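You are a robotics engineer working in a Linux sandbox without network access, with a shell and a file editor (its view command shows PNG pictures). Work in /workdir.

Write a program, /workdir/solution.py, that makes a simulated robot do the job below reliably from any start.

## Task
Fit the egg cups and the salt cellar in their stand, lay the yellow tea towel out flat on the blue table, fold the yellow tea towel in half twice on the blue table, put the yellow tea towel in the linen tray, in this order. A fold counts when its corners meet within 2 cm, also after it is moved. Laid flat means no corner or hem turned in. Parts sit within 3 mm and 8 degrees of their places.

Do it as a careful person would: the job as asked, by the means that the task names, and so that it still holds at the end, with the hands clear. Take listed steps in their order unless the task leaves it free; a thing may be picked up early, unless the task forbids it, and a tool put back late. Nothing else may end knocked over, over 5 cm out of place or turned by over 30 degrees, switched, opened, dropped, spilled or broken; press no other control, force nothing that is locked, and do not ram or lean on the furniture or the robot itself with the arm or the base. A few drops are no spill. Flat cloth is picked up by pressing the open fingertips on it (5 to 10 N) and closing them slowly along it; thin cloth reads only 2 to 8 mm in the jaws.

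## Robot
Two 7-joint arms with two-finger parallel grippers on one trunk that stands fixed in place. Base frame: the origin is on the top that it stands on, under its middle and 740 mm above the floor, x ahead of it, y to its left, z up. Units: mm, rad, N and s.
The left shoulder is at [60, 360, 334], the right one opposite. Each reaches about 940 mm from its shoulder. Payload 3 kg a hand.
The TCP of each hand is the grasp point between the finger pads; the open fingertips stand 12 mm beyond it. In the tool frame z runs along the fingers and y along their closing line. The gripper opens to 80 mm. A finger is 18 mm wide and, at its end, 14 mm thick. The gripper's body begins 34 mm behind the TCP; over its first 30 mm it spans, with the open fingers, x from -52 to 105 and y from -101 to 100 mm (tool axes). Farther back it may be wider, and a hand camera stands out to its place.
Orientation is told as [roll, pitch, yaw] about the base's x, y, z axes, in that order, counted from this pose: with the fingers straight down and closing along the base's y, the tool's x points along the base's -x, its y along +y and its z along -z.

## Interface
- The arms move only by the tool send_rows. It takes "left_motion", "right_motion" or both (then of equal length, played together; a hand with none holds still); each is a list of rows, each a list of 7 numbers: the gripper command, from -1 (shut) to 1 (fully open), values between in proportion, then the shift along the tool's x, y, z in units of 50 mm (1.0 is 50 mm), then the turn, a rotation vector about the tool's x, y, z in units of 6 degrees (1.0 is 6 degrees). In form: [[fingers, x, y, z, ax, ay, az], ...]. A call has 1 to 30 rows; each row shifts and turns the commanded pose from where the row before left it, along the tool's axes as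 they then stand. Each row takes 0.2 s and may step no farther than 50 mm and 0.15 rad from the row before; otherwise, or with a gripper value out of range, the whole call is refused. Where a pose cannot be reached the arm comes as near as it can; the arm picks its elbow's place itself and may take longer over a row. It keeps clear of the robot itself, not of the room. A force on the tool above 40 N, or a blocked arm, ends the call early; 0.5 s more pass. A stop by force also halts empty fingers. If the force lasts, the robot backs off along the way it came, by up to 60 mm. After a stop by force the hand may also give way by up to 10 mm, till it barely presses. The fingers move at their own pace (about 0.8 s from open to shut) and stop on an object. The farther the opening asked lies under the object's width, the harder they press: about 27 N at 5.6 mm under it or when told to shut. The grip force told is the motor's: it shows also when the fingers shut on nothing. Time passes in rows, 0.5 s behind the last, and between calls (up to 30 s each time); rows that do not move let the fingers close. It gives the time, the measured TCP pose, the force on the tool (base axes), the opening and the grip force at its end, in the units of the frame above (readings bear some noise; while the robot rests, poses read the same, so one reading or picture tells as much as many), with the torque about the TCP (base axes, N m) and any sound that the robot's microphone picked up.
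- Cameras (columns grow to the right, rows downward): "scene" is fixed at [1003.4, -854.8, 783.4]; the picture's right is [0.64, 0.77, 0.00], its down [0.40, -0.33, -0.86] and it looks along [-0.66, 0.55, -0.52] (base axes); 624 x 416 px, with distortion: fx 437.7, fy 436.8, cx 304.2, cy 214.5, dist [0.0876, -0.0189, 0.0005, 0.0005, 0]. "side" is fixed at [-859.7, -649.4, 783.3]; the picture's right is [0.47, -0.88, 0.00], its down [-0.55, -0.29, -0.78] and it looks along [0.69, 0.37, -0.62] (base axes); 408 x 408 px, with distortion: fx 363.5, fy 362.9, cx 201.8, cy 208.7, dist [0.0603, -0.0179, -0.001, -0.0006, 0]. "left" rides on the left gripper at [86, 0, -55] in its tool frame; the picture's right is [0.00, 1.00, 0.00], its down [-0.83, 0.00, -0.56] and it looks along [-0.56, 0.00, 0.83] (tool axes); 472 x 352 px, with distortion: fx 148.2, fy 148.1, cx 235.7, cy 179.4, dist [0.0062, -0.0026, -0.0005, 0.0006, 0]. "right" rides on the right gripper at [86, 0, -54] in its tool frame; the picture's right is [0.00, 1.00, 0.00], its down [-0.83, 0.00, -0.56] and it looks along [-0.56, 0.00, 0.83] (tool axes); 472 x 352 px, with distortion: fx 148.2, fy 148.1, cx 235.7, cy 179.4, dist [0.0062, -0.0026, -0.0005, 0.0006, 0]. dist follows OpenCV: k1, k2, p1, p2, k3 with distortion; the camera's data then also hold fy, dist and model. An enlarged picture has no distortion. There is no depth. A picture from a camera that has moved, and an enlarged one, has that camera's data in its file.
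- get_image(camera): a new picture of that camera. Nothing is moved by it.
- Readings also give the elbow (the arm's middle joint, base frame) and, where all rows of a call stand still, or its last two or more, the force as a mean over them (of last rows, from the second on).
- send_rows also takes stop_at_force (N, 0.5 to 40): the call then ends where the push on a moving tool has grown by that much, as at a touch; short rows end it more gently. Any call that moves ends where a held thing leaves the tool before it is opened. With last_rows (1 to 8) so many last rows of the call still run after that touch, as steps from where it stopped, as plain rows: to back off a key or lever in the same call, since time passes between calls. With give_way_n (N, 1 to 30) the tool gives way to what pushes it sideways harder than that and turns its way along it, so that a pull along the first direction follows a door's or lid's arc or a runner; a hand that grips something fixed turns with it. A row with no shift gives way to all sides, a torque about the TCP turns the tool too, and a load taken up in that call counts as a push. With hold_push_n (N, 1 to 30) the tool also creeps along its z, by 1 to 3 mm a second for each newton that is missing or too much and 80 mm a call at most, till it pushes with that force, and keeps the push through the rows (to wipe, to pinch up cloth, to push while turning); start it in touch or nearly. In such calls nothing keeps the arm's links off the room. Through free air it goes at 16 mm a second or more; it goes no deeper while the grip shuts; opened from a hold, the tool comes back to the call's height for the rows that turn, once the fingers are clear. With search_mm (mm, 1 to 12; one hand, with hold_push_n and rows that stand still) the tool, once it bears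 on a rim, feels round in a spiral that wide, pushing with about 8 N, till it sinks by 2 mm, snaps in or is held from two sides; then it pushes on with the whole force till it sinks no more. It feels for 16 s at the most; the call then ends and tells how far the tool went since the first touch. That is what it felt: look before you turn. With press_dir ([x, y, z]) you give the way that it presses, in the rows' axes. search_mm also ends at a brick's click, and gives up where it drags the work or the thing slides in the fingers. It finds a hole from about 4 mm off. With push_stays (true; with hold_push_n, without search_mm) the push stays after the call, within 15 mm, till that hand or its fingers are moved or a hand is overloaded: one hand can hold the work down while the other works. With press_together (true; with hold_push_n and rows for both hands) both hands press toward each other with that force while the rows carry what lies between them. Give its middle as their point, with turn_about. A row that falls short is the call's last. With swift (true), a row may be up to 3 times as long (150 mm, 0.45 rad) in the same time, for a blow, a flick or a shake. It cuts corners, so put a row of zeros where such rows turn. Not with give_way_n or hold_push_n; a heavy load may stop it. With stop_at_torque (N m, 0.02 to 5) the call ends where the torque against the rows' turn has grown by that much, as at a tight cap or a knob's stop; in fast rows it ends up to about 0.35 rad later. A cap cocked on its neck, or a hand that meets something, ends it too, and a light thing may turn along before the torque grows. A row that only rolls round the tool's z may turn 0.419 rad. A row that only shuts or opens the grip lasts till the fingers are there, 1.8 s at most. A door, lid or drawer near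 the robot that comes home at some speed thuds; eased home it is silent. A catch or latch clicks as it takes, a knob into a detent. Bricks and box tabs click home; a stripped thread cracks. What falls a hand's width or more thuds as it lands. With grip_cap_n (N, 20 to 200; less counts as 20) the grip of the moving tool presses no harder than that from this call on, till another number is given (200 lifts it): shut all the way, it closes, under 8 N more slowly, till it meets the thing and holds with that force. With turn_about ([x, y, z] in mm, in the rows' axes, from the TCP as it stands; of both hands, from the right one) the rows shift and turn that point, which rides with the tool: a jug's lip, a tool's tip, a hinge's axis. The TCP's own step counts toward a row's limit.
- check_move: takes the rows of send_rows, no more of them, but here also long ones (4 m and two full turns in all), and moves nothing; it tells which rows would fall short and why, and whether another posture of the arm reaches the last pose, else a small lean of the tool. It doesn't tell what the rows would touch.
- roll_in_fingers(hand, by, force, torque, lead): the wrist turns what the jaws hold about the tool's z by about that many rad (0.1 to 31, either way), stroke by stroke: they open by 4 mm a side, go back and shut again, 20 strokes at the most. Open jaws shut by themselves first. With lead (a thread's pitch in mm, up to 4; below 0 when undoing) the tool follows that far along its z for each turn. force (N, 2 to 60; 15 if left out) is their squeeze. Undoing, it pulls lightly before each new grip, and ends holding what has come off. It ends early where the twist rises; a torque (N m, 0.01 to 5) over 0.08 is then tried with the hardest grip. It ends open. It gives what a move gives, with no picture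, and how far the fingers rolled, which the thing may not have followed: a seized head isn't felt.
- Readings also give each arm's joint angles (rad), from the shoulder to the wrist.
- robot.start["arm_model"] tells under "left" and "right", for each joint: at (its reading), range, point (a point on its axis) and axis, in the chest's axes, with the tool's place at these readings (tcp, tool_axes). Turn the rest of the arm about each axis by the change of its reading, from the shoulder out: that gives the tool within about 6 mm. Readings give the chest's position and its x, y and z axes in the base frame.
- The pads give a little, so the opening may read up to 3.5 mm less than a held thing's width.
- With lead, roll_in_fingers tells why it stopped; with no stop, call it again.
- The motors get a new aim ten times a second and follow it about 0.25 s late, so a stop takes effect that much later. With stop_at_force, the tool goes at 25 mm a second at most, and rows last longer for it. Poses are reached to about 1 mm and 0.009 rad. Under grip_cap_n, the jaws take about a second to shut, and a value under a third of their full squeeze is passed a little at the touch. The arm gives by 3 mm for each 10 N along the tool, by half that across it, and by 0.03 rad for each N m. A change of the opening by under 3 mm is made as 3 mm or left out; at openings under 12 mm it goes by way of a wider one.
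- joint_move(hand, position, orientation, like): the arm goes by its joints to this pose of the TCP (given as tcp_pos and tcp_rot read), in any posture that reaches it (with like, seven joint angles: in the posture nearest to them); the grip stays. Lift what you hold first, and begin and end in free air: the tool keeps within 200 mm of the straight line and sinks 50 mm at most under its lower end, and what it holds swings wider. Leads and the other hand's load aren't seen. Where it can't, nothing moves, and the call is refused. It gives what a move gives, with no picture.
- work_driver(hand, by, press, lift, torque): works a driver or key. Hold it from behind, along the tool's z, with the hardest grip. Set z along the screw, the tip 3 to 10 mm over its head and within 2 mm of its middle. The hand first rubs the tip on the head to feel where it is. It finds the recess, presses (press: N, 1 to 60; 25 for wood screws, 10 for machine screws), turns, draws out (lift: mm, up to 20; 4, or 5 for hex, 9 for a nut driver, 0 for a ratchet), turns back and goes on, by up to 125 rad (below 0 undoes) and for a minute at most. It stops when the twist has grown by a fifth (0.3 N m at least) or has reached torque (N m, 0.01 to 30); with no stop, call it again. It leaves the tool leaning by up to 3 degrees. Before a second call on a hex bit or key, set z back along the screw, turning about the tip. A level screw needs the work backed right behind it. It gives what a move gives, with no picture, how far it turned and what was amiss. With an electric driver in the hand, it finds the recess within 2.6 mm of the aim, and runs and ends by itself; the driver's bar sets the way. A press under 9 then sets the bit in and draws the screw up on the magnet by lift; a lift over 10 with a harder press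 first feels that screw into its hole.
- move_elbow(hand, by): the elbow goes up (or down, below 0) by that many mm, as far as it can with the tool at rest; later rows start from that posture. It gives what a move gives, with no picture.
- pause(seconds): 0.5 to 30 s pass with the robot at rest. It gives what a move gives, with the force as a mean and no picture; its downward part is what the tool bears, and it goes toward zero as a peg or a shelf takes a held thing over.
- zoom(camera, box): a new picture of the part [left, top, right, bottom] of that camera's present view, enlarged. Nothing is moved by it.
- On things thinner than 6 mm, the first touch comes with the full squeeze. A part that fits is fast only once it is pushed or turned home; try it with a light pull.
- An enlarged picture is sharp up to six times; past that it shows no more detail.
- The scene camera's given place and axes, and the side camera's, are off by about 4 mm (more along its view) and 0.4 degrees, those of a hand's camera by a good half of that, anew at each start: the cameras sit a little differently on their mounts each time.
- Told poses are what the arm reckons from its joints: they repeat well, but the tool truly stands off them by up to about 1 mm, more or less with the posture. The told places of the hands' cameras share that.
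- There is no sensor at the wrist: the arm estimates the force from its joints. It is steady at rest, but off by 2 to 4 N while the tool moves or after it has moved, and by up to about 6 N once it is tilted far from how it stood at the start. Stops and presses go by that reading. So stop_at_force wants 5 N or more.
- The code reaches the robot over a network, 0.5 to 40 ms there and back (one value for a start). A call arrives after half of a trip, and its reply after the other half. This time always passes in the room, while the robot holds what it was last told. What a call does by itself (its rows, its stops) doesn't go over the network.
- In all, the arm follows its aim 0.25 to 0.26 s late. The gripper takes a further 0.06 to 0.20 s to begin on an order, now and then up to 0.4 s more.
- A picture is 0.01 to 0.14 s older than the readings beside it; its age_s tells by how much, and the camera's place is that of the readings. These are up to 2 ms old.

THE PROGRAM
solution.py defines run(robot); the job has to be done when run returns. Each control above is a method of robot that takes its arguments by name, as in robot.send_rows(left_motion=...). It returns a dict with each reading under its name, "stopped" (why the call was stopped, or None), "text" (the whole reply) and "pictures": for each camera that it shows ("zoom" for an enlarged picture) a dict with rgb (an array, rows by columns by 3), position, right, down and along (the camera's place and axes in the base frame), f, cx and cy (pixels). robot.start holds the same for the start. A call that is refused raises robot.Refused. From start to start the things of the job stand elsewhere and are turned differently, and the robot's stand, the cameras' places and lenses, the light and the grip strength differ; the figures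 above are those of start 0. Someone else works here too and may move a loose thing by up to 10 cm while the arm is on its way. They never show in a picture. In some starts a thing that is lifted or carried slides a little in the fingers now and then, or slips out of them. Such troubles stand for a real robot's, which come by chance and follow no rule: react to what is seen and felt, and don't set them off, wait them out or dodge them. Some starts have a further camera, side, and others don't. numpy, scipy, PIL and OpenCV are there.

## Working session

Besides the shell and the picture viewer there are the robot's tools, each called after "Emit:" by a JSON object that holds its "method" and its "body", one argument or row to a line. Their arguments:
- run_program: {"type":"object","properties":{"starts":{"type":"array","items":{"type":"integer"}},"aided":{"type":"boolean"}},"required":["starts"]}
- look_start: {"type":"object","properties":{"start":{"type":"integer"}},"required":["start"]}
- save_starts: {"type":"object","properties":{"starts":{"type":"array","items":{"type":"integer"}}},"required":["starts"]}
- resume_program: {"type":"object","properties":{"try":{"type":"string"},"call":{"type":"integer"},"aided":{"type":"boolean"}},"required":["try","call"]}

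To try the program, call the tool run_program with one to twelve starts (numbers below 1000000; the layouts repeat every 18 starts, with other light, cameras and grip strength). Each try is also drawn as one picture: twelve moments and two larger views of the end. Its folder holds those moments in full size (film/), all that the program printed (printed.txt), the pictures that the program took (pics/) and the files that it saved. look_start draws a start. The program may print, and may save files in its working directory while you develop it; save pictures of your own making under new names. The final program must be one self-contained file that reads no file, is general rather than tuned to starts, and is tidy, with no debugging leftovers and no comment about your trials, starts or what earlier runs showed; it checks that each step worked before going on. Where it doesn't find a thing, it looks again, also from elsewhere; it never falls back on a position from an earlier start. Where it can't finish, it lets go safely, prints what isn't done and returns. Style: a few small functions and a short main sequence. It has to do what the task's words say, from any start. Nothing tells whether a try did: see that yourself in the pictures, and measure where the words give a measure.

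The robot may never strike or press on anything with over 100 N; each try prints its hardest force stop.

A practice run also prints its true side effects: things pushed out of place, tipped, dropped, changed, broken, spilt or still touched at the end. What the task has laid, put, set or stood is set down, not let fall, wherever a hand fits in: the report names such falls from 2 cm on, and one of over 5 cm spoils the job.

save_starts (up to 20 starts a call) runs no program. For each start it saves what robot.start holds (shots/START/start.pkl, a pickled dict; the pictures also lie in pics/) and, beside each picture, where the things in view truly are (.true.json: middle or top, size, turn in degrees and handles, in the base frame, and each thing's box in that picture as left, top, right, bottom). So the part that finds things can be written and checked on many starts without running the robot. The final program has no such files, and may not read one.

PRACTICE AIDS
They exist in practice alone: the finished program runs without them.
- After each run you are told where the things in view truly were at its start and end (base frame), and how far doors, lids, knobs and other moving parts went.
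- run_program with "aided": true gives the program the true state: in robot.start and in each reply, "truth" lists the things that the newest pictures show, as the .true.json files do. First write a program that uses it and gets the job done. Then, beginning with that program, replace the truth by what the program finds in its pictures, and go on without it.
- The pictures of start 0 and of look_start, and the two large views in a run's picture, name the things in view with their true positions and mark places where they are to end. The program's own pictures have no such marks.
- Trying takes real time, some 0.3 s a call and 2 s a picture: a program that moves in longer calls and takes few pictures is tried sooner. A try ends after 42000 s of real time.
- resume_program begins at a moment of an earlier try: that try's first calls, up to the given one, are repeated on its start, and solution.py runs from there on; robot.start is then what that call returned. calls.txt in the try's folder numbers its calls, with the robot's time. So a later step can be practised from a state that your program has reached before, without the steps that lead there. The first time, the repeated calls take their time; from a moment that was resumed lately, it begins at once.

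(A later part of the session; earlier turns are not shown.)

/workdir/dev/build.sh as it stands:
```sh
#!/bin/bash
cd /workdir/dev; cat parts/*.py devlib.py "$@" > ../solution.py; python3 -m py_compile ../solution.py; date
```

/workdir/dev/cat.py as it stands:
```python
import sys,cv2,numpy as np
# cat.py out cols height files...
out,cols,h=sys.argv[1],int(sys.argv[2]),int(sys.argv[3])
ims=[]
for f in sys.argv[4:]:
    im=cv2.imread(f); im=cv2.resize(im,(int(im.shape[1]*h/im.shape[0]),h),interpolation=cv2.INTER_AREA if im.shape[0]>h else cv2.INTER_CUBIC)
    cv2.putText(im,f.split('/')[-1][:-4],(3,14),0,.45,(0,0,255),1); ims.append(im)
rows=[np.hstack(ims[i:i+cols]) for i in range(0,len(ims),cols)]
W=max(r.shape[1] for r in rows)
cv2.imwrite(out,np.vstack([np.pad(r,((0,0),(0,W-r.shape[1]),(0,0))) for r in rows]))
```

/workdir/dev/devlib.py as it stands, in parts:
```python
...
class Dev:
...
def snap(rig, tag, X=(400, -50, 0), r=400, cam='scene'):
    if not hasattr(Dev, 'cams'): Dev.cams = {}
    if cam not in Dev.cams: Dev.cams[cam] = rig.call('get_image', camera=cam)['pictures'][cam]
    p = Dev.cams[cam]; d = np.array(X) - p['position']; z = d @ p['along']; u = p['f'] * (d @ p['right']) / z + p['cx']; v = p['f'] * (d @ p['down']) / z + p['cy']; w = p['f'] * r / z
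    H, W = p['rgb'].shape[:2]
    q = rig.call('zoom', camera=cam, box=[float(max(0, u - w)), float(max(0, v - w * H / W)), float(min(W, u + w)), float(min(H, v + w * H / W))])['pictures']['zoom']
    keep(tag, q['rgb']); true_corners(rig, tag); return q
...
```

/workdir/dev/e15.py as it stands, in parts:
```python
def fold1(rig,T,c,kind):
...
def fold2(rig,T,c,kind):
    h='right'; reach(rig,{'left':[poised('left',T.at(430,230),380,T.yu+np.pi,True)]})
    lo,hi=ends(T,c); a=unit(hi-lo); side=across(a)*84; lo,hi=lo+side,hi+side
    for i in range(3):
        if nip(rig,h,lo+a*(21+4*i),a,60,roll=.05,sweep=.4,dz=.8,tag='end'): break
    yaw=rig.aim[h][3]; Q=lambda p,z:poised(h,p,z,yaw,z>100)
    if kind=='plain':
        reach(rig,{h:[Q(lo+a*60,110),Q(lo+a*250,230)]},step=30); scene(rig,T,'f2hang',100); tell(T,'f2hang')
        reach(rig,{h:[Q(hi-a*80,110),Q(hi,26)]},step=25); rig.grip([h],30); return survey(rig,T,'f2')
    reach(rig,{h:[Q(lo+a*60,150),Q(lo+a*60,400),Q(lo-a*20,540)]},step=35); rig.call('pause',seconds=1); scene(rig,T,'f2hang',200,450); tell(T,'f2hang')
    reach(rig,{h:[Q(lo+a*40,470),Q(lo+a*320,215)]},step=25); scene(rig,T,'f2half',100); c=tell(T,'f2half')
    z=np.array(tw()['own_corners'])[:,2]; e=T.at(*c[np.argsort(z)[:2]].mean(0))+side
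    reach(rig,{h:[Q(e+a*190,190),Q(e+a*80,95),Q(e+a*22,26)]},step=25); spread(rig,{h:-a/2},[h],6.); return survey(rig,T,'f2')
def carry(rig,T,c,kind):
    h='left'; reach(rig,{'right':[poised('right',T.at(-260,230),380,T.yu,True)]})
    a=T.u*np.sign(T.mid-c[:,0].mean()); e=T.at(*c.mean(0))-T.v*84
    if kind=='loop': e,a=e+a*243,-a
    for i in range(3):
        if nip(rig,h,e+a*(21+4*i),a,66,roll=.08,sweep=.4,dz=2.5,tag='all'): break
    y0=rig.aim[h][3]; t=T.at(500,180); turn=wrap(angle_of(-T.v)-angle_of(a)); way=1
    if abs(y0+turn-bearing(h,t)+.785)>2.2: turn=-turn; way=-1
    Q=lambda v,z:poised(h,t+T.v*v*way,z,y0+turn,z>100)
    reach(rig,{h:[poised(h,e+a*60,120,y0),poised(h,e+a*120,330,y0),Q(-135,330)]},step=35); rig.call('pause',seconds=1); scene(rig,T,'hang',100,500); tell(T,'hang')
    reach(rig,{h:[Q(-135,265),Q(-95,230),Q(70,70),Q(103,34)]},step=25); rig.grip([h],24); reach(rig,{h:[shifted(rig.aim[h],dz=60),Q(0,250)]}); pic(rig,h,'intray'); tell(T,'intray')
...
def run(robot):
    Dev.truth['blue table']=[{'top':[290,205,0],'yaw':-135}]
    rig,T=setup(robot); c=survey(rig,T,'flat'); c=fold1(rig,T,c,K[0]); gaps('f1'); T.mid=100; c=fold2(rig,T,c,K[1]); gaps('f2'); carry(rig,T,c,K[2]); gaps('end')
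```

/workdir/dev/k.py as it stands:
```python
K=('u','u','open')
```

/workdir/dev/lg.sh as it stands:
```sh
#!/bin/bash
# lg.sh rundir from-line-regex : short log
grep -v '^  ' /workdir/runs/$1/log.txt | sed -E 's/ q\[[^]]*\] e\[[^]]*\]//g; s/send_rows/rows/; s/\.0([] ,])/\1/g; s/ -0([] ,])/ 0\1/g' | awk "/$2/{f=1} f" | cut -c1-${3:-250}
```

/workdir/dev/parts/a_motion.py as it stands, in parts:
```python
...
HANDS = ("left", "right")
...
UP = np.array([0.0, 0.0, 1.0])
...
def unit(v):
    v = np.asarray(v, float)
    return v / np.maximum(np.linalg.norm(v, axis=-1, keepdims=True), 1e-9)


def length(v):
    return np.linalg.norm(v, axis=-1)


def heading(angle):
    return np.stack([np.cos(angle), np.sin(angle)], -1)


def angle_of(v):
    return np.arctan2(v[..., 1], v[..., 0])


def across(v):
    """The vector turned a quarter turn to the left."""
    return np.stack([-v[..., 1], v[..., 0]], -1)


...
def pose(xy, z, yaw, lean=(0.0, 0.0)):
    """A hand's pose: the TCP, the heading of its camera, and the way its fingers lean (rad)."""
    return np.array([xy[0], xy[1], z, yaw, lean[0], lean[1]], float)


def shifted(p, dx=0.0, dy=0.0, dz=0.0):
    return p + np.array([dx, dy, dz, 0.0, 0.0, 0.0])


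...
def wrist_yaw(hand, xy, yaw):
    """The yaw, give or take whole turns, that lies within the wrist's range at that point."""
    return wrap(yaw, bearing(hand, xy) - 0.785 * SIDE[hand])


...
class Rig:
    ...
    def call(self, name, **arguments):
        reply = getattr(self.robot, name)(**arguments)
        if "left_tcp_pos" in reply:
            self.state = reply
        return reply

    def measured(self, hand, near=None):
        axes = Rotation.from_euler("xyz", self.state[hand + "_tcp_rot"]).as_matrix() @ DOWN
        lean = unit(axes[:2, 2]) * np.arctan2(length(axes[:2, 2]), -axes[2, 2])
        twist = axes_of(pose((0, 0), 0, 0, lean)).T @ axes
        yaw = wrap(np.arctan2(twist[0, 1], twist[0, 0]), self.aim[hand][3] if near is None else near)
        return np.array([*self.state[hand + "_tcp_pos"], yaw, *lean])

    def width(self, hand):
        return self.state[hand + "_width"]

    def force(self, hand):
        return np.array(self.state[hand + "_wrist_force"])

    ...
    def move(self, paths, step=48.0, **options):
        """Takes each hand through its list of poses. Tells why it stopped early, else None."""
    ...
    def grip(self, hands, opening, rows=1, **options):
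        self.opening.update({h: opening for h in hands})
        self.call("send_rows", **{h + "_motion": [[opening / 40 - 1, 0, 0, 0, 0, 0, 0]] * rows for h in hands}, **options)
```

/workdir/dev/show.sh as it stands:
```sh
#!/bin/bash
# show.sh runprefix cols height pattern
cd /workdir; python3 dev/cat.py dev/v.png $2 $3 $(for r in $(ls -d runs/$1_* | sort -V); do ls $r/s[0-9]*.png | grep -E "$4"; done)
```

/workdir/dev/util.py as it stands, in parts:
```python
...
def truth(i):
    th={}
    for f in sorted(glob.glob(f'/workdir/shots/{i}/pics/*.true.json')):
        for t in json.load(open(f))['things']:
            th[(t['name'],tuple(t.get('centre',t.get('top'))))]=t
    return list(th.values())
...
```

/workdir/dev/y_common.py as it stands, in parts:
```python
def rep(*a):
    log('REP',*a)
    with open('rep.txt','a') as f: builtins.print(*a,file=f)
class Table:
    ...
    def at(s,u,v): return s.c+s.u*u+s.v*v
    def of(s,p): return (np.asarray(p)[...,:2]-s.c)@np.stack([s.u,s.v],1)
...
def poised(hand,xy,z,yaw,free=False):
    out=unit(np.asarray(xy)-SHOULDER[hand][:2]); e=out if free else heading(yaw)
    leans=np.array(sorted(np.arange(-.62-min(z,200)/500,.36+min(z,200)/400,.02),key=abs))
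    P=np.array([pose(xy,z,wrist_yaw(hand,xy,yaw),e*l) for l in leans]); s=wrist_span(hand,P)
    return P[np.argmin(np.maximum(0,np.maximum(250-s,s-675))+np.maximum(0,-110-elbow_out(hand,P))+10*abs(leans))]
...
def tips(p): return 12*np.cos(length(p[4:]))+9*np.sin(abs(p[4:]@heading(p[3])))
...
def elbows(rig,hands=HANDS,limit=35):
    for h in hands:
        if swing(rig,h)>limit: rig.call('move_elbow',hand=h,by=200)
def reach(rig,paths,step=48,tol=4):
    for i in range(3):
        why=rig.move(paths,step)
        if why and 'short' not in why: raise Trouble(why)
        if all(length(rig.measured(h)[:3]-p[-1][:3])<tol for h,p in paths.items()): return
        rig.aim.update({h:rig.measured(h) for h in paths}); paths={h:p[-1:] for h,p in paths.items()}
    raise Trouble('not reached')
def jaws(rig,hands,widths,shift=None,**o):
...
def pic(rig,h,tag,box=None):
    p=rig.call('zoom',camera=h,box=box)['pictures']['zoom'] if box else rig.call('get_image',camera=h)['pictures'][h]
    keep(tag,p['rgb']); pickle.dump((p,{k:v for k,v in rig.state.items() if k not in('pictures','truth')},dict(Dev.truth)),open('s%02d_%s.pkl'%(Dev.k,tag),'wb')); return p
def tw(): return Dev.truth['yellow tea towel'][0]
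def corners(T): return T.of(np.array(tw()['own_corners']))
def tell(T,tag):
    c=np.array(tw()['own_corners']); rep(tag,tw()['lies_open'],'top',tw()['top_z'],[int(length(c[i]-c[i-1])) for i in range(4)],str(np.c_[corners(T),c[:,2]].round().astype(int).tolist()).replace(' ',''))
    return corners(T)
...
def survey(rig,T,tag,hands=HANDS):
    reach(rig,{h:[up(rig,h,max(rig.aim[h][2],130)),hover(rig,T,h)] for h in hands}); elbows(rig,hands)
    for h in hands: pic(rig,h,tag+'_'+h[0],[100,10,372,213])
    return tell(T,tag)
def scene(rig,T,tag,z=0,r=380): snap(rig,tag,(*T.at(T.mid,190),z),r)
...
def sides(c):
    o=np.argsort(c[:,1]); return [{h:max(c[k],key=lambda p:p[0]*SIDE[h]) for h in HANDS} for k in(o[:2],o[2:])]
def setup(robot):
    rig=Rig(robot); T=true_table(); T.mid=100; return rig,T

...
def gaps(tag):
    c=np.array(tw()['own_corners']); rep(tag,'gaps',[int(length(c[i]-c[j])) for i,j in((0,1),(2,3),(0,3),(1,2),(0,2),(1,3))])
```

View /workdir/dev/v.png

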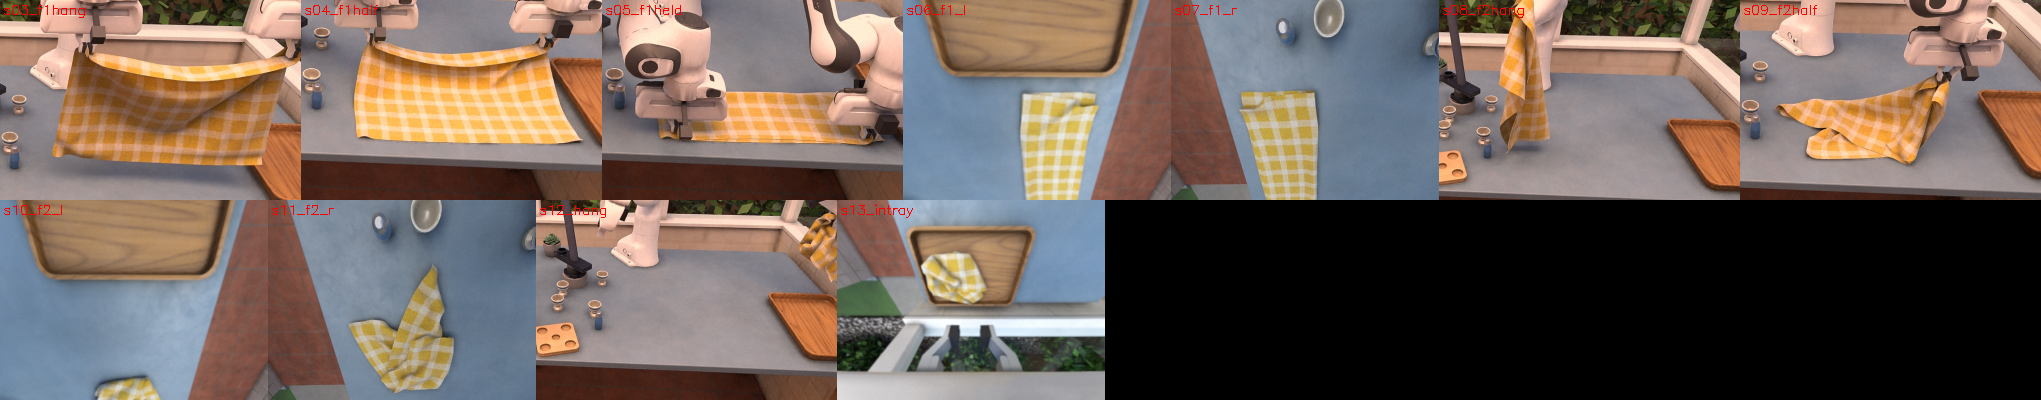

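```bash
cd /workdir/dev; python3 - <<'E'
s=open('e15.py').read()
s=s.replace("c=fold1(rig,T,c,K[0]); gaps('f1');","c=fold1(rig,T,c,K[0]) if K[0] else c; gaps('f1');")
s=s.replace("side=across(a)*84;","side=across(a)*88;").replace("roll=.05,sweep=.4,dz=.8,tag='end'): break","roll=.05,sweep=.6,dz=.8,tag='end'): break\n    scene(rig,T,'f2nip')")
s=s.replace("reach(rig,{h:[Q(lo+a*60,110),Q(lo+a*250,230)]},step=30); scene(rig,T,'f2hang',100)","reach(rig,{h:[Q(lo+a*60,110),Q(lo+a*250,230)]},step=30); scene(rig,T,'f2hang',100,260)")
s=s.replace("scene(rig,T,'hang',100,500)","snap(rig,'hang',rig.aim[h][:3]-UP*130,260)")
s=s.replace("e=T.at(*c.mean(0))-T.v*84","e=T.at(*c.mean(0))-T.v*88").replace("e,a=e+a*243,-a","e,a=e+a*228,-a")
open('e15.py','w').write(s)
E
echo "K=(None,'plain','loop')" > k.py; ./build.sh y_common.py e15.py k.py
```

```text
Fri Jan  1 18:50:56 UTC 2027
```

Emit:
{"method": "resume_program", "body": {
  "try": "016_start48",
  "call": 86,
  "aided": true
}}

```text
start 48: the program ran to its end; ended at 185 s after 17 calls; force stops 0; side effects: drying towel is still touched; picture: runs/019_start48/film.png
truly, at the start (base frame, mm): egg cup stand middle [220.0, -279.0, 8.0], turned 60.0 degrees; banded egg cup middle [34.0, -93.0, 26.0], turned 39.0 degrees; banded egg cup middle [209.0, -93.0, 26.0], turned -24.0 degrees; banded egg cup middle [92.0, -166.0, 26.0], turned 179.0 degrees; banded egg cup middle [84.0, 71.0, 26.0], turned 58.0 degrees; blue salt cellar middle [267.0, -131.0, 35.0], turned 145.0 degrees; yellow tea towel middle [-384.0, -439.0, 23.0], its own corners [[-229.0, -394.0, 1.0], [-332.0, -426.0, 1.0], [-415.0, -410.0, 33.0], [-363.0, -575.0, 1.0]], 21% lying open; blue table top [290.0, 205.0, 0.0], turned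 -135.0 degrees; linen tray inside top [583.0, 343.0, 5.0], turned -126.0 degrees
truly, at the end (base frame, mm): egg cup stand middle [220.0, -279.0, 8.0], turned 60.0 degrees; banded egg cup middle [34.0, -93.0, 26.0], turned 39.0 degrees; banded egg cup middle [209.0, -93.0, 26.0], turned -24.0 degrees; banded egg cup middle [92.0, -166.0, 26.0], turned 179.0 degrees; banded egg cup middle [84.0, 71.0, 26.0], turned 58.0 degrees; blue salt cellar middle [267.0, -131.0, 35.0], turned 145.0 degrees; yellow tea towel middle [592.0, 217.0, 15.0], its own corners [[488.0, 199.0, 30.0], [617.0, 221.0, 29.0], [751.0, 241.0, 1.0], [729.0, 268.0, 1.0]], 26% lying open; blue table top [290.0, 205.0, 0.0], turned -135.0 degrees; linen tray inside top [772.0, 434.0, 5.0], turned -135.0 degrees; linen tray middle [772.0, 434.0, 15.0], turned 45.0 degrees
EXC Trouble('not reached')
```

```bash
cd /workdir/runs; cut -c1-150 019_*/rep.txt; cd ../dev;  ./show.sh 019 6 220 'f1|f2|end|hang|tray'
```

```text
flat 0.52 top 20.0 [495, 23, 508, 33] [[-140,273,15],[-156,282,1],[352,300,1],[356,267,1]]
f1 gaps [23, 33, 495, 508, 493, 512]
nip end right give 1.5 w 2.2 29.1 True
f2hang 0.33 top 232.0 [304, 163, 341, 34] [[90,118,28],[67,204,165],[351,301,1],[355,266,1]]
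```

View /workdir/dev/v.png

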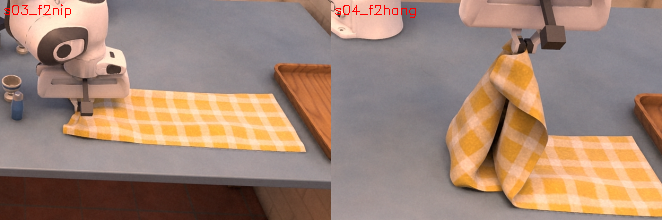

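```bash
cd /workdir/dev; ./lg.sh 019_start48 '#7 ' 220 | grep -v TOWEL | head -14
```

```text
#7 rows r1 t 172.3 r [335 -17.8 53.5 134.6 2.2 1.8] F[0.1, 0.1, -1.3] w60.5/0 
#8 rows r1 t 173.8 r [335.1 -17.7 19.3 134.6 2.2 1.8] F[-0.8, -1, -1.9] w60.5/0.1 
#9 rows r3 t 175.2 r [335.4 -17.5 14.9 134.6 2 1.6] F[-2, -2.6, 12.5] w60.5/0.7 
#10 rows r9 t 177.9 r [348.2 -5.3 14.6 134.4 2.2 1.8] F[-0.5, -0.3, 3.6] w2.2/29.1 
REP nip end right give 1.5 w 2.2 29.1 True
#13 rows r10 t 180.9 r [499 143.1 229.5 134.4 0.2 0] F[-1.2, -0.2, -1.4] w2.2/28.7 
REP f2hang 0.33 top 232 [304, 163, 341, 34] [[90,118,28],[67,204,165],[351,301,1],[355,266,1]]
#15 rows r11 t 183.9 r [638.1 278.9 84.9 134.5 11.7 13.6] F[-1.5, -0.8, -2.4] w2.2/29.3 
#16 rows r2 t 184.6 r [638.1 278.9 85.2 134.5 11.7 13.6] F[-1.6, -0.7, -2.4] w2.2/29.5 
#17 rows r2 t 185.3 r [638.1 278.9 85.2 134.5 11.7 13.6] F[-1.6, -0.8, -2.4] w2.2/29.2 
Traceback (most recent call last):
<run_path>.Trouble: not reached

REAL 189
```

```bash
cd /workdir/dev; cat > e16.py <<'E'
def pinch(rig,h,p,yaw,w,layers=1,lean=0,tag='',high=True,shift=None,roll=(0,0),press=1.2):
    P=pose(p,0,wrist_yaw(h,p,yaw),heading(yaw)*lean+np.array(roll)); P[2]=tips(P)+.6+1.2*layers-press; rig.opening[h]=w
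    if high: reach(rig,{h:[shifted(P,dz=100)]}); elbows(rig,[h])
    reach(rig,{h:[shifted(P,dz=34)]}); reach(rig,{h:[shifted(P,dz=6)]},step=8); why=rig.move({h:[P]},step=1.5); z=rig.measured(h)[2]-P[2]; f=rig.force(h)[2]
    why2=None if why else jaws(rig,[h],[float(v) for v in np.arange(w-5,11,-5)]+[0,0],shift)
    if why2: rig.move({h:[shifted(rig.measured(h),dz=1.5)]}); rig.grip([h],0,2)
    rep('pinch',tag,h,'give %.1f'%z,'F',f,'w',rig.width(h),rig.state[h+'_grip_force'],*[s.split(' at ')[1][:5] for s in(why,why2) if s and ' at ' in s]); return rig.width(h)
def let(rig,h,w=24,dz=34):
    rig.move({h:[shifted(rig.aim[h],dz=2)]}); rig.grip([h],w); reach(rig,{h:[shifted(rig.aim[h],dz=dz)]})
def close(rig,T,tag,u,v,r=150): snap(rig,tag,(*T.at(u,v),10),r)
@guarded
def run(robot):
    Dev.truth['blue table']=[{'top':[290,205,0],'yaw':-135}]
    rig,T=setup(robot); c=survey(rig,T,'f1'); m=c[:,0].mean()+1; hem=(c[1,1]+c[2,1])/2; top=(c[0,1]+c[3,1])/2; cr=(hem+top)/2-172
    R,L='right','left'; yr,yl=T.yv+np.pi,T.yv
    pinch(rig,R,T.at(m,hem-2),yr,44,1,tag='margin'); close(rig,T,'margin',m,hem); pic(rig,R,'margin_r'); let(rig,R); pic(rig,R,'left_r'); close(rig,T,'left',m,hem)
    w=pinch(rig,R,T.at(m,top-10),yr,44,2,tag='both',high=False); close(rig,T,'both',m,hem); tell(T,'both')
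    pinch(rig,L,T.at(m,cr+9),yl,44,2,tag='crease'); close(rig,T,'crease',m,200,280); tell(T,'crease')
    def Q(u,z): return {h:pose(rig.aim[h][:2]+T.u*(u-T.of(rig.aim[h])[0]),z,rig.aim[h][3],rig.aim[h][4:]) for h in HANDS}
    def path(prof,step=30): P=[Q(*p) for p in prof]; reach(rig,{h:[p[h] for p in P] for h in HANDS},step=step)
    path([(m,150),(m,300),(-150,300)]); snap(rig,'f2hang',(*T.at(-150,200),150),260); tell(T,'f2hang')
    path([(-160,270),(-110,230),(100,45),(130,22)]); rig.grip(HANDS,24); A=dict(rig.aim); path([(130,130)]); close(rig,T,'f2',10,200,220); tell(T,'f2'); gaps('f2')
    for h in HANDS: pic(rig,h,'f2_'+h[0])
    for h in HANDS: pinch(rig,h,A[h][:2]-T.u*12,A[h][3],56,4,tag='loop',high=False,shift={h:T.u*.3},roll=-T.u*.04)
    path([(100,150),(60,300),(-150,300)]); snap(rig,'f3hang',(*T.at(-150,200),150),260); tell(T,'f3hang')
    path([(-160,270),(-110,230),(100,45),(130,22)]); rig.grip(HANDS,24); path([(130,130)]); close(rig,T,'f3',10,200,220); tell(T,'f3'); gaps('f3')
E
./build.sh y_common.py e16.py
```

```text
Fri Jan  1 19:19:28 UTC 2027
```

Emit:
{"method": "resume_program", "body": {
  "try": "016_start48",
  "call": 86,
  "aided": true
}}

```text
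start 48: the program ran to its end; ended at 209 s after 32 calls; force stops 0; side effects: drying towel is still touched; picture: runs/020_start48/film.png
truly, at the start (base frame, mm): egg cup stand middle [220.0, -279.0, 8.0], turned 60.0 degrees; banded egg cup middle [34.0, -93.0, 26.0], turned 39.0 degrees; banded egg cup middle [209.0, -93.0, 26.0], turned -24.0 degrees; banded egg cup middle [92.0, -166.0, 26.0], turned 179.0 degrees; banded egg cup middle [84.0, 71.0, 26.0], turned 58.0 degrees; blue salt cellar middle [267.0, -131.0, 35.0], turned 145.0 degrees; yellow tea towel middle [-384.0, -439.0, 23.0], its own corners [[-229.0, -394.0, 1.0], [-332.0, -426.0, 1.0], [-415.0, -410.0, 33.0], [-363.0, -575.0, 1.0]], 21% lying open; blue table top [290.0, 205.0, 0.0], turned -135.0 degrees; linen tray inside top [583.0, 343.0, 5.0], turned -126.0 degrees
truly, at the end (base frame, mm): egg cup stand middle [220.0, -279.0, 8.0], turned 60.0 degrees; banded egg cup middle [34.0, -93.0, 26.0], turned 39.0 degrees; banded egg cup middle [209.0, -93.0, 26.0], turned -24.0 degrees; banded egg cup middle [92.0, -166.0, 26.0], turned 179.0 degrees; banded egg cup middle [84.0, 71.0, 26.0], turned 58.0 degrees; blue salt cellar middle [267.0, -131.0, 35.0], turned 145.0 degrees; yellow tea towel middle [382.0, -49.0, 111.0], its own corners [[292.0, -28.0, 12.0], [373.0, -86.0, 54.0], [433.0, -135.0, 65.0], [527.0, 56.0, 1.0]], 15% lying open; blue table top [290.0, 205.0, 0.0], turned -135.0 degrees; linen tray inside top [772.0, 434.0, 5.0], turned -135.0 degrees
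EXC Trouble('not reached')
```

```bash
cd /workdir/runs; cut -c1-150 020_*/rep.txt; cd ../dev;  ./show.sh 020 6 220 'margin|left|both|crease|f2|f3'
```

```text
f1 0.52 top 20.0 [495, 23, 508, 33] [[-140,273,15],[-156,282,1],[352,300,1],[356,267,1]]
pinch margin right give 0.8 F -0.5 w 0.0 22.8
pinch both right give 0.8 F 0.4 w 3.7 3.0
both 0.5 top 19.0 [474, 22, 472, 50] [[-123,287,16],[-137,297,2],[335,315,1],[351,268,5]]
pinch crease left give 0.5 F 1.7 w 0.0 22.6
crease 0.5 top 19.0 [474, 22, 472, 50] [[-123,287,16],[-137,297,2],[335,315,1],[351,268,5]]
```

```bash
cd /workdir/dev; grep '^#' ../runs/020_start48/log.txt | tail -3 | cut -c1-380; python3 cat.py v.png 3 400 ../runs/020_start48/s0[3-8]*.png
```

```text
#30 send_rows r12 t 207.3 l [322.5 71.9 299.7 -44.9 0.2 0.0] F[2.0, -0.3, -0.3] w0.0/22.5 q[0.22,-0.54,0.59,2.6,0.34,1.02,-0.22] e[-50 336 641] r [407.5 -44.6 299.4 135.1 -0.3 0.1] F[-0.4, 0.3, -2.1] w2.2/28.7 q[0.32,-0.21,0.4,2.38,0.11,0.96,-1.7] e[56 -327 658] 
#31 send_rows r3 t 208.2 l [294.6 43.0 299.7 -44.9 0.2 0.0] F[3.3, 0.6, -1.5] w0.0/22.6 q[0.26,-0.54,0.65,2.59,0.36,1.03,-0.14] e[-54 338 639] r [381.0 -71.5 299.8 135.1 0.3 -0.0] F[-0.2, -0.5, -1.9] w2.2/29.4 q[0.34,-0.34,0.38,2.49,0.14,0.96,-1.74] e[20 -342 658] 
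#32 send_rows r2 t 208.9 l [288.6 38.1 299.8 -44.9 0.2 0.0] F[2.2, 1.2, -1.7] w0.0/22.7 q[0.27,-0.54,0.66,2.59,0.37,1.03,-0.13] e[-55 339 639] r [374.8 -78.2 299.5 135.1 0.3 -0.0] F[0.0, -0.4, -1.9] w2.2/29.5 q[0.35,-0.37,0.37,2.52,0.15,0.96,-1.75] e[11 -346 657] 
```

View /workdir/dev/v.png

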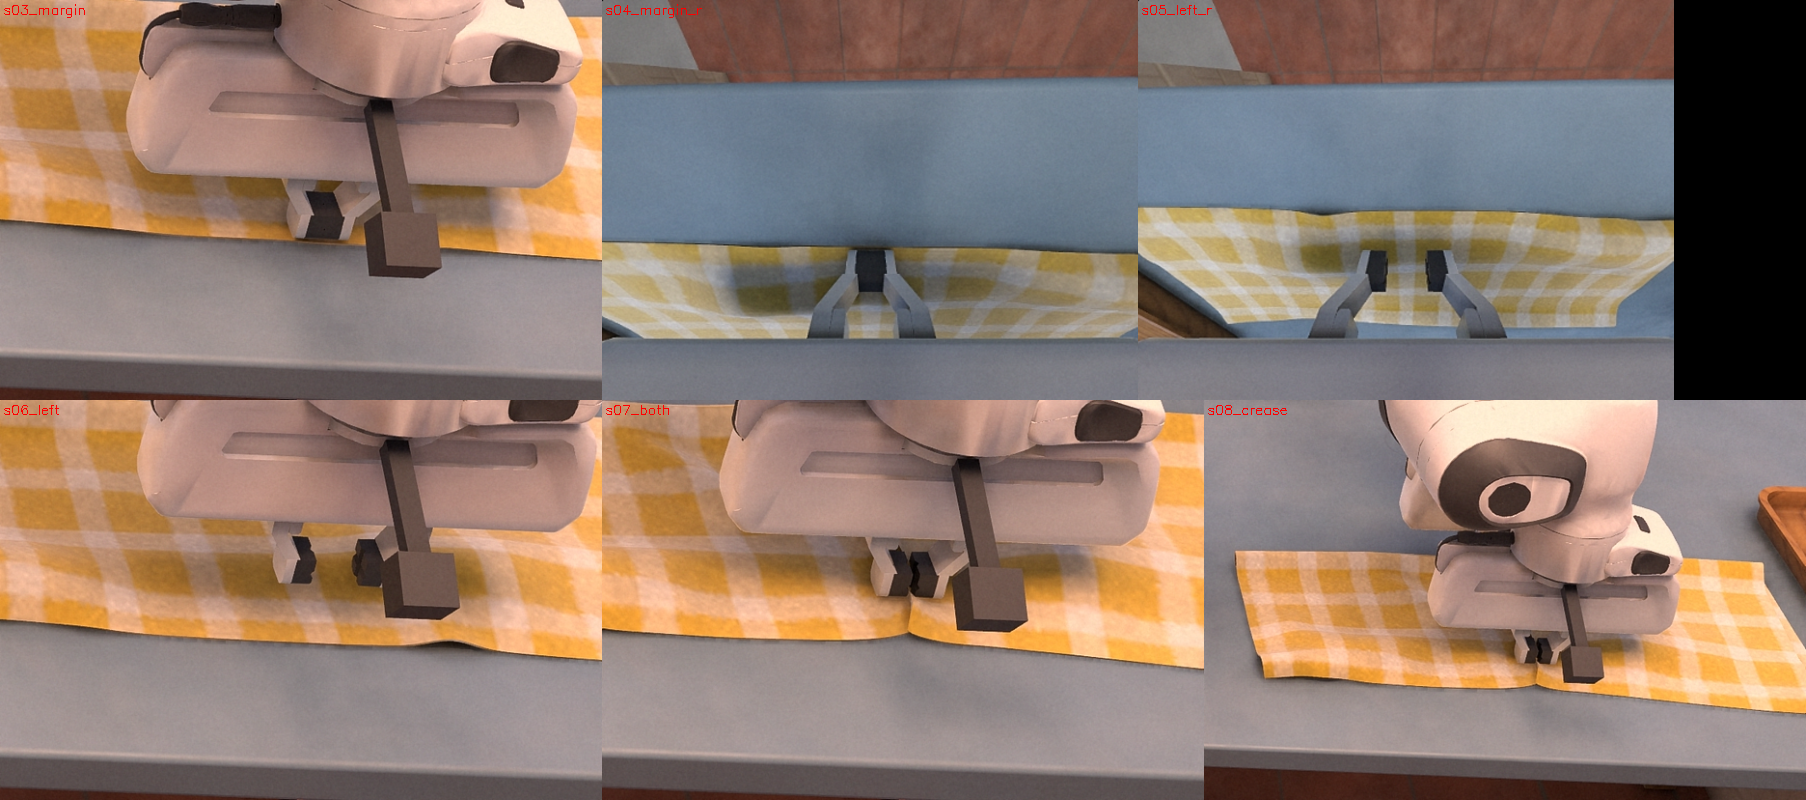

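```bash
cd /workdir/dev; cat > e17.py <<'E'
def trial(rig,T,h,u,v,yaw,w,press,step,layers=2,hold=0):
    c0=corners(T); p=T.at(u,v); P=pose(p,0,wrist_yaw(h,p,yaw)); P[2]=12.5+1.2*layers-press; rig.opening[h]=w
    reach(rig,{h:[shifted(P,dz=40)]}); reach(rig,{h:[shifted(P,dz=press+2)]},step=10); free=rig.measured(h)[2]-P[2]-press-2
    o={}
    if hold: o={'hold_push_n':hold}; why=jaws(rig,[h],[w]*4,**o); rig.aim[h][2]=rig.measured(h)[2]
    else: why=rig.move({h:[P]},step=1.2)
    z=rig.measured(h)[2]; f=rig.force(h)[2]
    why2=None if why else jaws(rig,[h],[float(v) for v in np.arange(w-step,11,-step)]+[0,0],**o)
    w1=rig.width(h); z1=rig.measured(h)[2]
    rig.aim[h]=rig.measured(h); rig.move({h:[shifted(P,dz=25)]},step=8); w2=rig.width(h); rig.call('get_image',camera=h); d=corners(T)-c0
    rep('u%d v%d w%d press %.1f hold %d step %d:'%(u,v,w,press,hold,step),'free %.1f z %.1f F %.1f z1 %.1f'%(free,z,f,z1),'w',w1,w2,'du',d[:,0].round().astype(int).tolist(),*[s.split(' at ')[1][:5] for s in(why,why2) if s and ' at ' in s])
    if w2>1:
        rig.move({h:[shifted(P,dz=press+3)]},step=8); rig.move({h:[shifted(P,dz=press-2)]},step=1.2); why=jaws(rig,[h],[float(v) for v in np.linspace(14,w+4,7)])
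        if why: rep('  spread',why.split(' at ')[1][:5])
    rig.aim[h]=rig.measured(h); reach(rig,{h:[shifted(P,dz=40)]}); rig.call('get_image',camera=h); rep('   back',(corners(T)-c0)[:,0].round().astype(int).tolist(),tw()['top_z'])
@guarded
def run(robot):
    Dev.truth['blue table']=[{'top':[290,205,0],'yaw':-135}]
    rig,T=setup(robot); c=survey(rig,T,'f1'); h='left'; reach(rig,{'right':[poised('right',T.at(-260,230),380,T.yu,True)]})
    reach(rig,{h:[pose(T.at(100,250),120,T.yv)]}); elbows(rig,[h])
    for u,v,w,press,step,hold in [(100,255,44,2.5,3,0),(15,255,44,4,3,0),(185,255,76,2.5,4,0),(100,255,76,4,4,0),(15,255,60,0,3,8),(185,255,44,0,2,10),(100,125,44,2.5,3,0),(15,125,60,3,4,0),(185,125,76,0,4,6),(58,190,76,3,20,0),(142,255,44,3,20,0)]:
        trial(rig,T,h,u,v,T.yv,w,press,step,hold=hold)
    scene(rig,T,'end')
E
./build.sh y_common.py e17.py
```

```text
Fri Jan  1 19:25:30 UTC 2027
```

Emit:
{"method": "resume_program", "body": {
  "try": "016_start48",
  "call": 86,
  "aided": true
}}

```text
start 48: the program ran to its end; ended at 409 s after 138 calls; force stops 1, the hardest at 57 N; side effects: none; picture: runs/021_start48/film.png
truly, at the start (base frame, mm): egg cup stand middle [220.0, -279.0, 8.0], turned 60.0 degrees; banded egg cup middle [34.0, -93.0, 26.0], turned 39.0 degrees; banded egg cup middle [209.0, -93.0, 26.0], turned -24.0 degrees; banded egg cup middle [92.0, -166.0, 26.0], turned 179.0 degrees; banded egg cup middle [84.0, 71.0, 26.0], turned 58.0 degrees; blue salt cellar middle [267.0, -131.0, 35.0], turned 145.0 degrees; yellow tea towel middle [-384.0, -439.0, 23.0], its own corners [[-229.0, -394.0, 1.0], [-332.0, -426.0, 1.0], [-415.0, -410.0, 33.0], [-363.0, -575.0, 1.0]], 21% lying open; blue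 table top [290.0, 205.0, 0.0], turned -135.0 degrees; linen tray inside top [583.0, 343.0, 5.0], turned -126.0 degrees
truly, at the end (base frame, mm): egg cup stand middle [220.0, -279.0, 8.0], turned 60.0 degrees; banded egg cup middle [34.0, -93.0, 26.0], turned 39.0 degrees; banded egg cup middle [209.0, -93.0, 26.0], turned -24.0 degrees; banded egg cup middle [92.0, -166.0, 26.0], turned 179.0 degrees; banded egg cup middle [84.0, 71.0, 26.0], turned 58.0 degrees; blue salt cellar middle [267.0, -131.0, 35.0], turned 145.0 degrees; yellow tea towel middle [500.0, 126.0, 7.0], its own corners [[424.0, -60.0, 2.0], [439.0, -64.0, 1.0], [721.0, 146.0, 1.0], [702.0, 231.0, 8.0]], 42% lying open; blue table top [290.0, 205.0, 0.0], turned -135.0 degrees; linen tray inside top [772.0, 434.0, 5.0], turned -135.0 degrees; linen tray middle [772.0, 434.0, 15.0], turned 45.0 degrees
```

```bash
cd /workdir/runs; cut -c1-150 021_*/rep.txt
```

```text
f1 0.52 top 20.0 [495, 23, 508, 33] [[-140,273,15],[-156,282,1],[352,300,1],[356,267,1]]
u100 v255 w44 press 2.5 hold 0 step 3: free -0.0 z 15.2 F 6.0 z1 15.2 w 2.5 2.5 du [20, 22, -40, -10]
   back [18, 20, -40, -10] 20.0
u15 v255 w44 press 4.0 hold 0 step 3: free -0.6 z 15.1 F 8.2 z1 15.1 w 4.7 2.2 du [7, 21, 0, 0]
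   back [-4, 8, 0, 0] 22.0
u185 v255 w76 press 2.5 hold 0 step 4: free -0.8 z 14.7 F 7.2 z1 14.9 w 4.7 4.7 du [16, 14, -43, -27]
   back [17, 14, 1, 4] 29.0
u100 v255 w76 press 4.0 hold 0 step 4: free 1.0 z 15.1 F 6.5 z1 15.1 w 8.7 8.4 du [31, 31, -29, -25]
   back [12, 13, -28, -25] 37.0
u15 v255 w60 press 0.0 hold 8 step 3: free -0.6 z 14.9 F 7.5 z1 15.4 w 3.1 3.1 du [18, 31, 0, 0]
   back [1, 9, 0, 0] 37.0
u185 v255 w44 press 0.0 hold 10 step 2: free 1.1 z 14.8 F 9.8 z1 15.3 w 6.2 2.2 du [1, 0, -24, -5]
   back [1, 0, -18, -2] 36.0
u100 v125 w44 press 2.5 hold 0 step 3: free -0.2 z 14.1 F 5.2 z1 14.1 w 3.4 1.9 du [10, 12, -3, 0]
   back [9, 11, -3, 0] 38.0
u15 v125 w60 press 3.0 hold 0 step 4: free -2.4 z 14.0 F 18.1 z1 15.5 w 7.4 3.4 du [-2, -7, -1, -2]
   back [-3, -10, -2, -3] 37.0
u185 v125 w76 press 0.0 hold 6 step 4: free -0.2 z 14.1 F 5.6 z1 13.9 w 2.8 2.8 du [2, 3, 15, 2]
   back [2, 3, 11, 5] 38.0
u58 v190 w76 press 3.0 hold 0 step 20: free 0.5 z 14.7 F 7.4 z1 16.1 w 3.4 3.4 du [4, 21, -4, -11]
   back [-7, 4, -4, -10] 40.0
u142 v255 w44 press 3.0 hold 0 step 20: free 0.1 z 14.3 F 4.8 z1 14.3 w 5.3 5.0 du [0, -1, -26, -18]
   back [0, -1, -6, -5] 37.0
```

```bash
cd /workdir/dev; cat >> y_common.py <<'E'
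def why_n(*whys): return [s.split(' at ')[1][:5] for s in whys if s and ' at ' in s]
def press_pinch(rig,spots,w,layers=1,force=7,step=4,tag='',high=True,shift=None):
    P={h:poised(h,p,15,y) for h,(p,y) in spots.items()}
    for p in P.values(): p[2]=tips(p)+2.5+1.2*layers
    rig.opening.update({h:w for h in P})
    if high: reach(rig,{h:[poised(h,p,110,y)] for h,(p,y) in spots.items()}); elbows(rig,P)
    reach(rig,{h:[shifted(p,dz=30)] for h,p in P.items()}); why=rig.move({h:[p] for h,p in P.items()},step=7)
    why2=None if why else jaws(rig,list(P),[w]*4+[float(v) for v in np.arange(w-step,11,-step)]+[0,0],shift,hold_push_n=force)
    for h in P: rig.aim[h][2]=rig.measured(h)[2]
    if why or why2: rig.move({h:[shifted(rig.measured(h),dz=1.5)] for h in P}); rig.grip(list(P),0,2)
    w1=[rig.width(h) for h in P]; z=[round(rig.aim[h][2],1) for h in P]
    rig.move({h:[shifted(rig.aim[h],dz=40)] for h in P},step=14)
    rep('pinch',tag,'z',*z,'w',w1,[rig.width(h) for h in P],*why_n(why,why2)); return [rig.width(h) for h in P]
def slide(rig,way,prof,step=30,frm=None):
    """both hands move by (distance along way, height)"""
    A=frm or dict(rig.aim); P=[{h:poised(h,A[h][:2]+way*d,z,A[h][3],z>100) for h in HANDS} for d,z in prof]
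    reach(rig,{h:[p[h] for p in P] for h in HANDS},step=step)
E
cat > e18.py <<'E'
def put(rig,T,way,sweep):
    rig.grip(HANDS,22); A=dict(rig.aim)
    if sweep: slide(rig,way,[(50,20)],step=12)
    slide(rig,way,[(0,130)]); return A
@guarded
def run(robot):
    Dev.truth['blue table']=[{'top':[290,205,0],'yaw':-135}]
    rig,T=setup(robot); c=survey(rig,T,'flat'); N,F=sides(c); n,f=[T.at(*(e['left']+e['right'])/2) for e in(N,F)]; b=unit(f-n)
    reach(rig,{'left':[poised('left',T.at(230,30),250,T.yv)],'right':[poised('right',T.at(-20,330),250,T.yv+np.pi)]})
    press_pinch(rig,{'left':(n+b*11,angle_of(b)),'right':(f-b*11,angle_of(-b))},W1,tag='f1'); 
    for h in HANDS: pic(rig,h,'tent1_'+h[0])
    c=tell(T,'tent1'); rep('legs',[int(min(length(np.array(p[:2])-rig.aim[h][:2]) for h in HANDS)) for p in tw()['own_corners']])
    A=dict(rig.aim); way=-T.u
    slide(rig,way,[(-20,150),(-90,290)]); elbows(rig); scene(rig,T,'f1hang',130,300); tell(T,'f1hang')
    slide(rig,way,[(-100,245),(-50,205),(135,45),(170,22)],frm=A); put(rig,T,way,1); c=survey(rig,T,'f1'); gaps('f1'); scene(rig,T,'f1',0,260)
    N,F=[c[k].mean(0) for k in(np.argsort(c[:,1])[:2],np.argsort(c[:,1])[2:])]; m=T.at(*(N+F)/2); a=across(unit(T.at(*F)-T.at(*N)))
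    press_pinch(rig,{'left':(m-a*14,angle_of(-a)),'right':(m-a*222,angle_of(a))},W2,2,tag='f2')
    for h in HANDS: pic(rig,h,'tent2_'+h[0])
    c=tell(T,'tent2'); rep('legs',[int(length(np.array(p[:2])-rig.aim['left'][:2])) for p in tw()['own_corners']])
    slide(rig,T.v-T.u*.5,[(20,130),(110,220)]); elbows(rig); scene(rig,T,'f2hang',100,260); tell(T,'f2hang'); way=-T.v
    slide(rig,way,[(-10,170),(40,130),(135,45),(170,24)]); A=put(rig,T,way,0); scene(rig,T,'f2',0,260); tell(T,'f2'); gaps('f2')
    for h in HANDS: pic(rig,h,'f2_'+h[0])
    press_pinch(rig,{h:(A[h][:2]+way*2,A[h][3]) for h in HANDS},56,4,tag='loop',high=False)
    slide(rig,T.v,[(20,130),(170,220)]); scene(rig,T,'f3hang',100,260); tell(T,'f3hang')
    slide(rig,way,[(-10,170),(40,130),(135,45),(170,26)]); put(rig,T,way,1); scene(rig,T,'f3',0,260); tell(T,'f3'); gaps('f3')
E
echo "W1,W2=58,80" > k.py; ./build.sh y_common.py e18.py k.py
```

```text
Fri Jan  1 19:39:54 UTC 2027
```

Emit:
{"method": "resume_program", "body": {
  "try": "016_start48",
  "call": 67,
  "aided": true
}}

```text
start 48: the program ran to its end; ended at 211 s after 56 calls; force stops 1, the hardest at 50 N; side effects: none; picture: runs/022_start48/film.png
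truly, at the start (base frame, mm): egg cup stand middle [220.0, -279.0, 8.0], turned 60.0 degrees; banded egg cup middle [34.0, -93.0, 26.0], turned 39.0 degrees; banded egg cup middle [209.0, -93.0, 26.0], turned -24.0 degrees; banded egg cup middle [92.0, -166.0, 26.0], turned 179.0 degrees; banded egg cup middle [84.0, 71.0, 26.0], turned 58.0 degrees; blue salt cellar middle [267.0, -131.0, 35.0], turned 145.0 degrees; yellow tea towel middle [-384.0, -439.0, 23.0], its own corners [[-229.0, -394.0, 1.0], [-332.0, -426.0, 1.0], [-415.0, -410.0, 33.0], [-363.0, -575.0, 1.0]], 21% lying open; blue table top [290.0, 205.0, 0.0], turned -135.0 degrees; linen tray inside top [583.0, 343.0, 5.0], turned -126.0 degrees
truly, at the end (base frame, mm): egg cup stand middle [220.0, -279.0, 8.0], turned 60.0 degrees; banded egg cup middle [34.0, -93.0, 26.0], turned 39.0 degrees; banded egg cup middle [209.0, -93.0, 26.0], turned -24.0 degrees; banded egg cup middle [92.0, -166.0, 26.0], turned 179.0 degrees; banded egg cup middle [84.0, 71.0, 26.0], turned 58.0 degrees; blue salt cellar middle [267.0, -131.0, 35.0], turned 145.0 degrees; yellow tea towel middle [383.0, 84.0, 4.0], its own corners [[539.0, 70.0, 5.0], [489.0, 124.0, 8.0], [516.0, 131.0, 1.0], [538.0, 75.0, 4.0]], 28% lying open; blue table top [290.0, 205.0, 0.0], turned -135.0 degrees; linen tray inside top [772.0, 434.0, 5.0], turned -135.0 degrees; linen tray middle [772.0, 434.0, 15.0], turned 45.0 degrees
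```

```bash
cd /workdir/runs; cut -c1-150 022_*/rep.txt; cd ../dev;  ./show.sh 022 6 220 'tent1_l|tent2|f1|f2|f3'
```

```text
flat 1.0 top 17.0 [507, 333, 513, 348] [[-161,18,4],[-156,351,1],[357,364,1],[347,16,1]]
pinch f1 z 15.8 14.9 w [2.5, 2.5] [2.5, 2.5] 50 N 
tent1 0.9 top 60.0 [454, 346, 456, 348] [[-133,20,4],[-124,366,1],[332,363,1],[322,15,1]]
legs [226, 227, 230, 228]
f1hang 0.06 top 295.0 [27, 347, 10, 346] [[165,14,41],[195,361,42],[198,369,36],[191,23,37]]
f1 0.51 top 20.0 [31, 349, 11, 350] [[127,12,1],[163,360,1],[173,366,1],[158,16,2]]
f1 gaps [349, 350, 31, 11, 357, 343]
pinch f2 z 15.1 13.6 w [12.4, 3.7] [5.0, 3.7]
tent2 0.38 top 73.0 [28, 259, 9, 257] [[136,58,1],[158,316,1],[165,321,2],[161,64,12]]
legs [131, 127, 133, 127]
f2hang 0.05 top 242.0 [18, 26, 11, 20] [[115,307,55],[90,308,65],[101,305,66],[120,298,70]]
f2 0.27 top 22.0 [20, 25, 9, 24] [[127,273,6],[102,272,4],[112,272,4],[127,253,2]]
f2 gaps [25, 24, 20, 9, 15, 31]
pinch loop z 17.0 14.6 w [3.1, 12.7] [2.8, 12.4]
f3hang 0.07 top 228.0 [11, 71, 16, 75] [[64,312,18],[88,317,85],[103,310,88],[72,304,19]]
f3 0.28 top 20.0 [5, 73, 28, 60] [[81,272,5],[83,198,8],[107,212,1],[83,267,4]]
f3 gaps [73, 60, 5, 28, 65, 69]
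```

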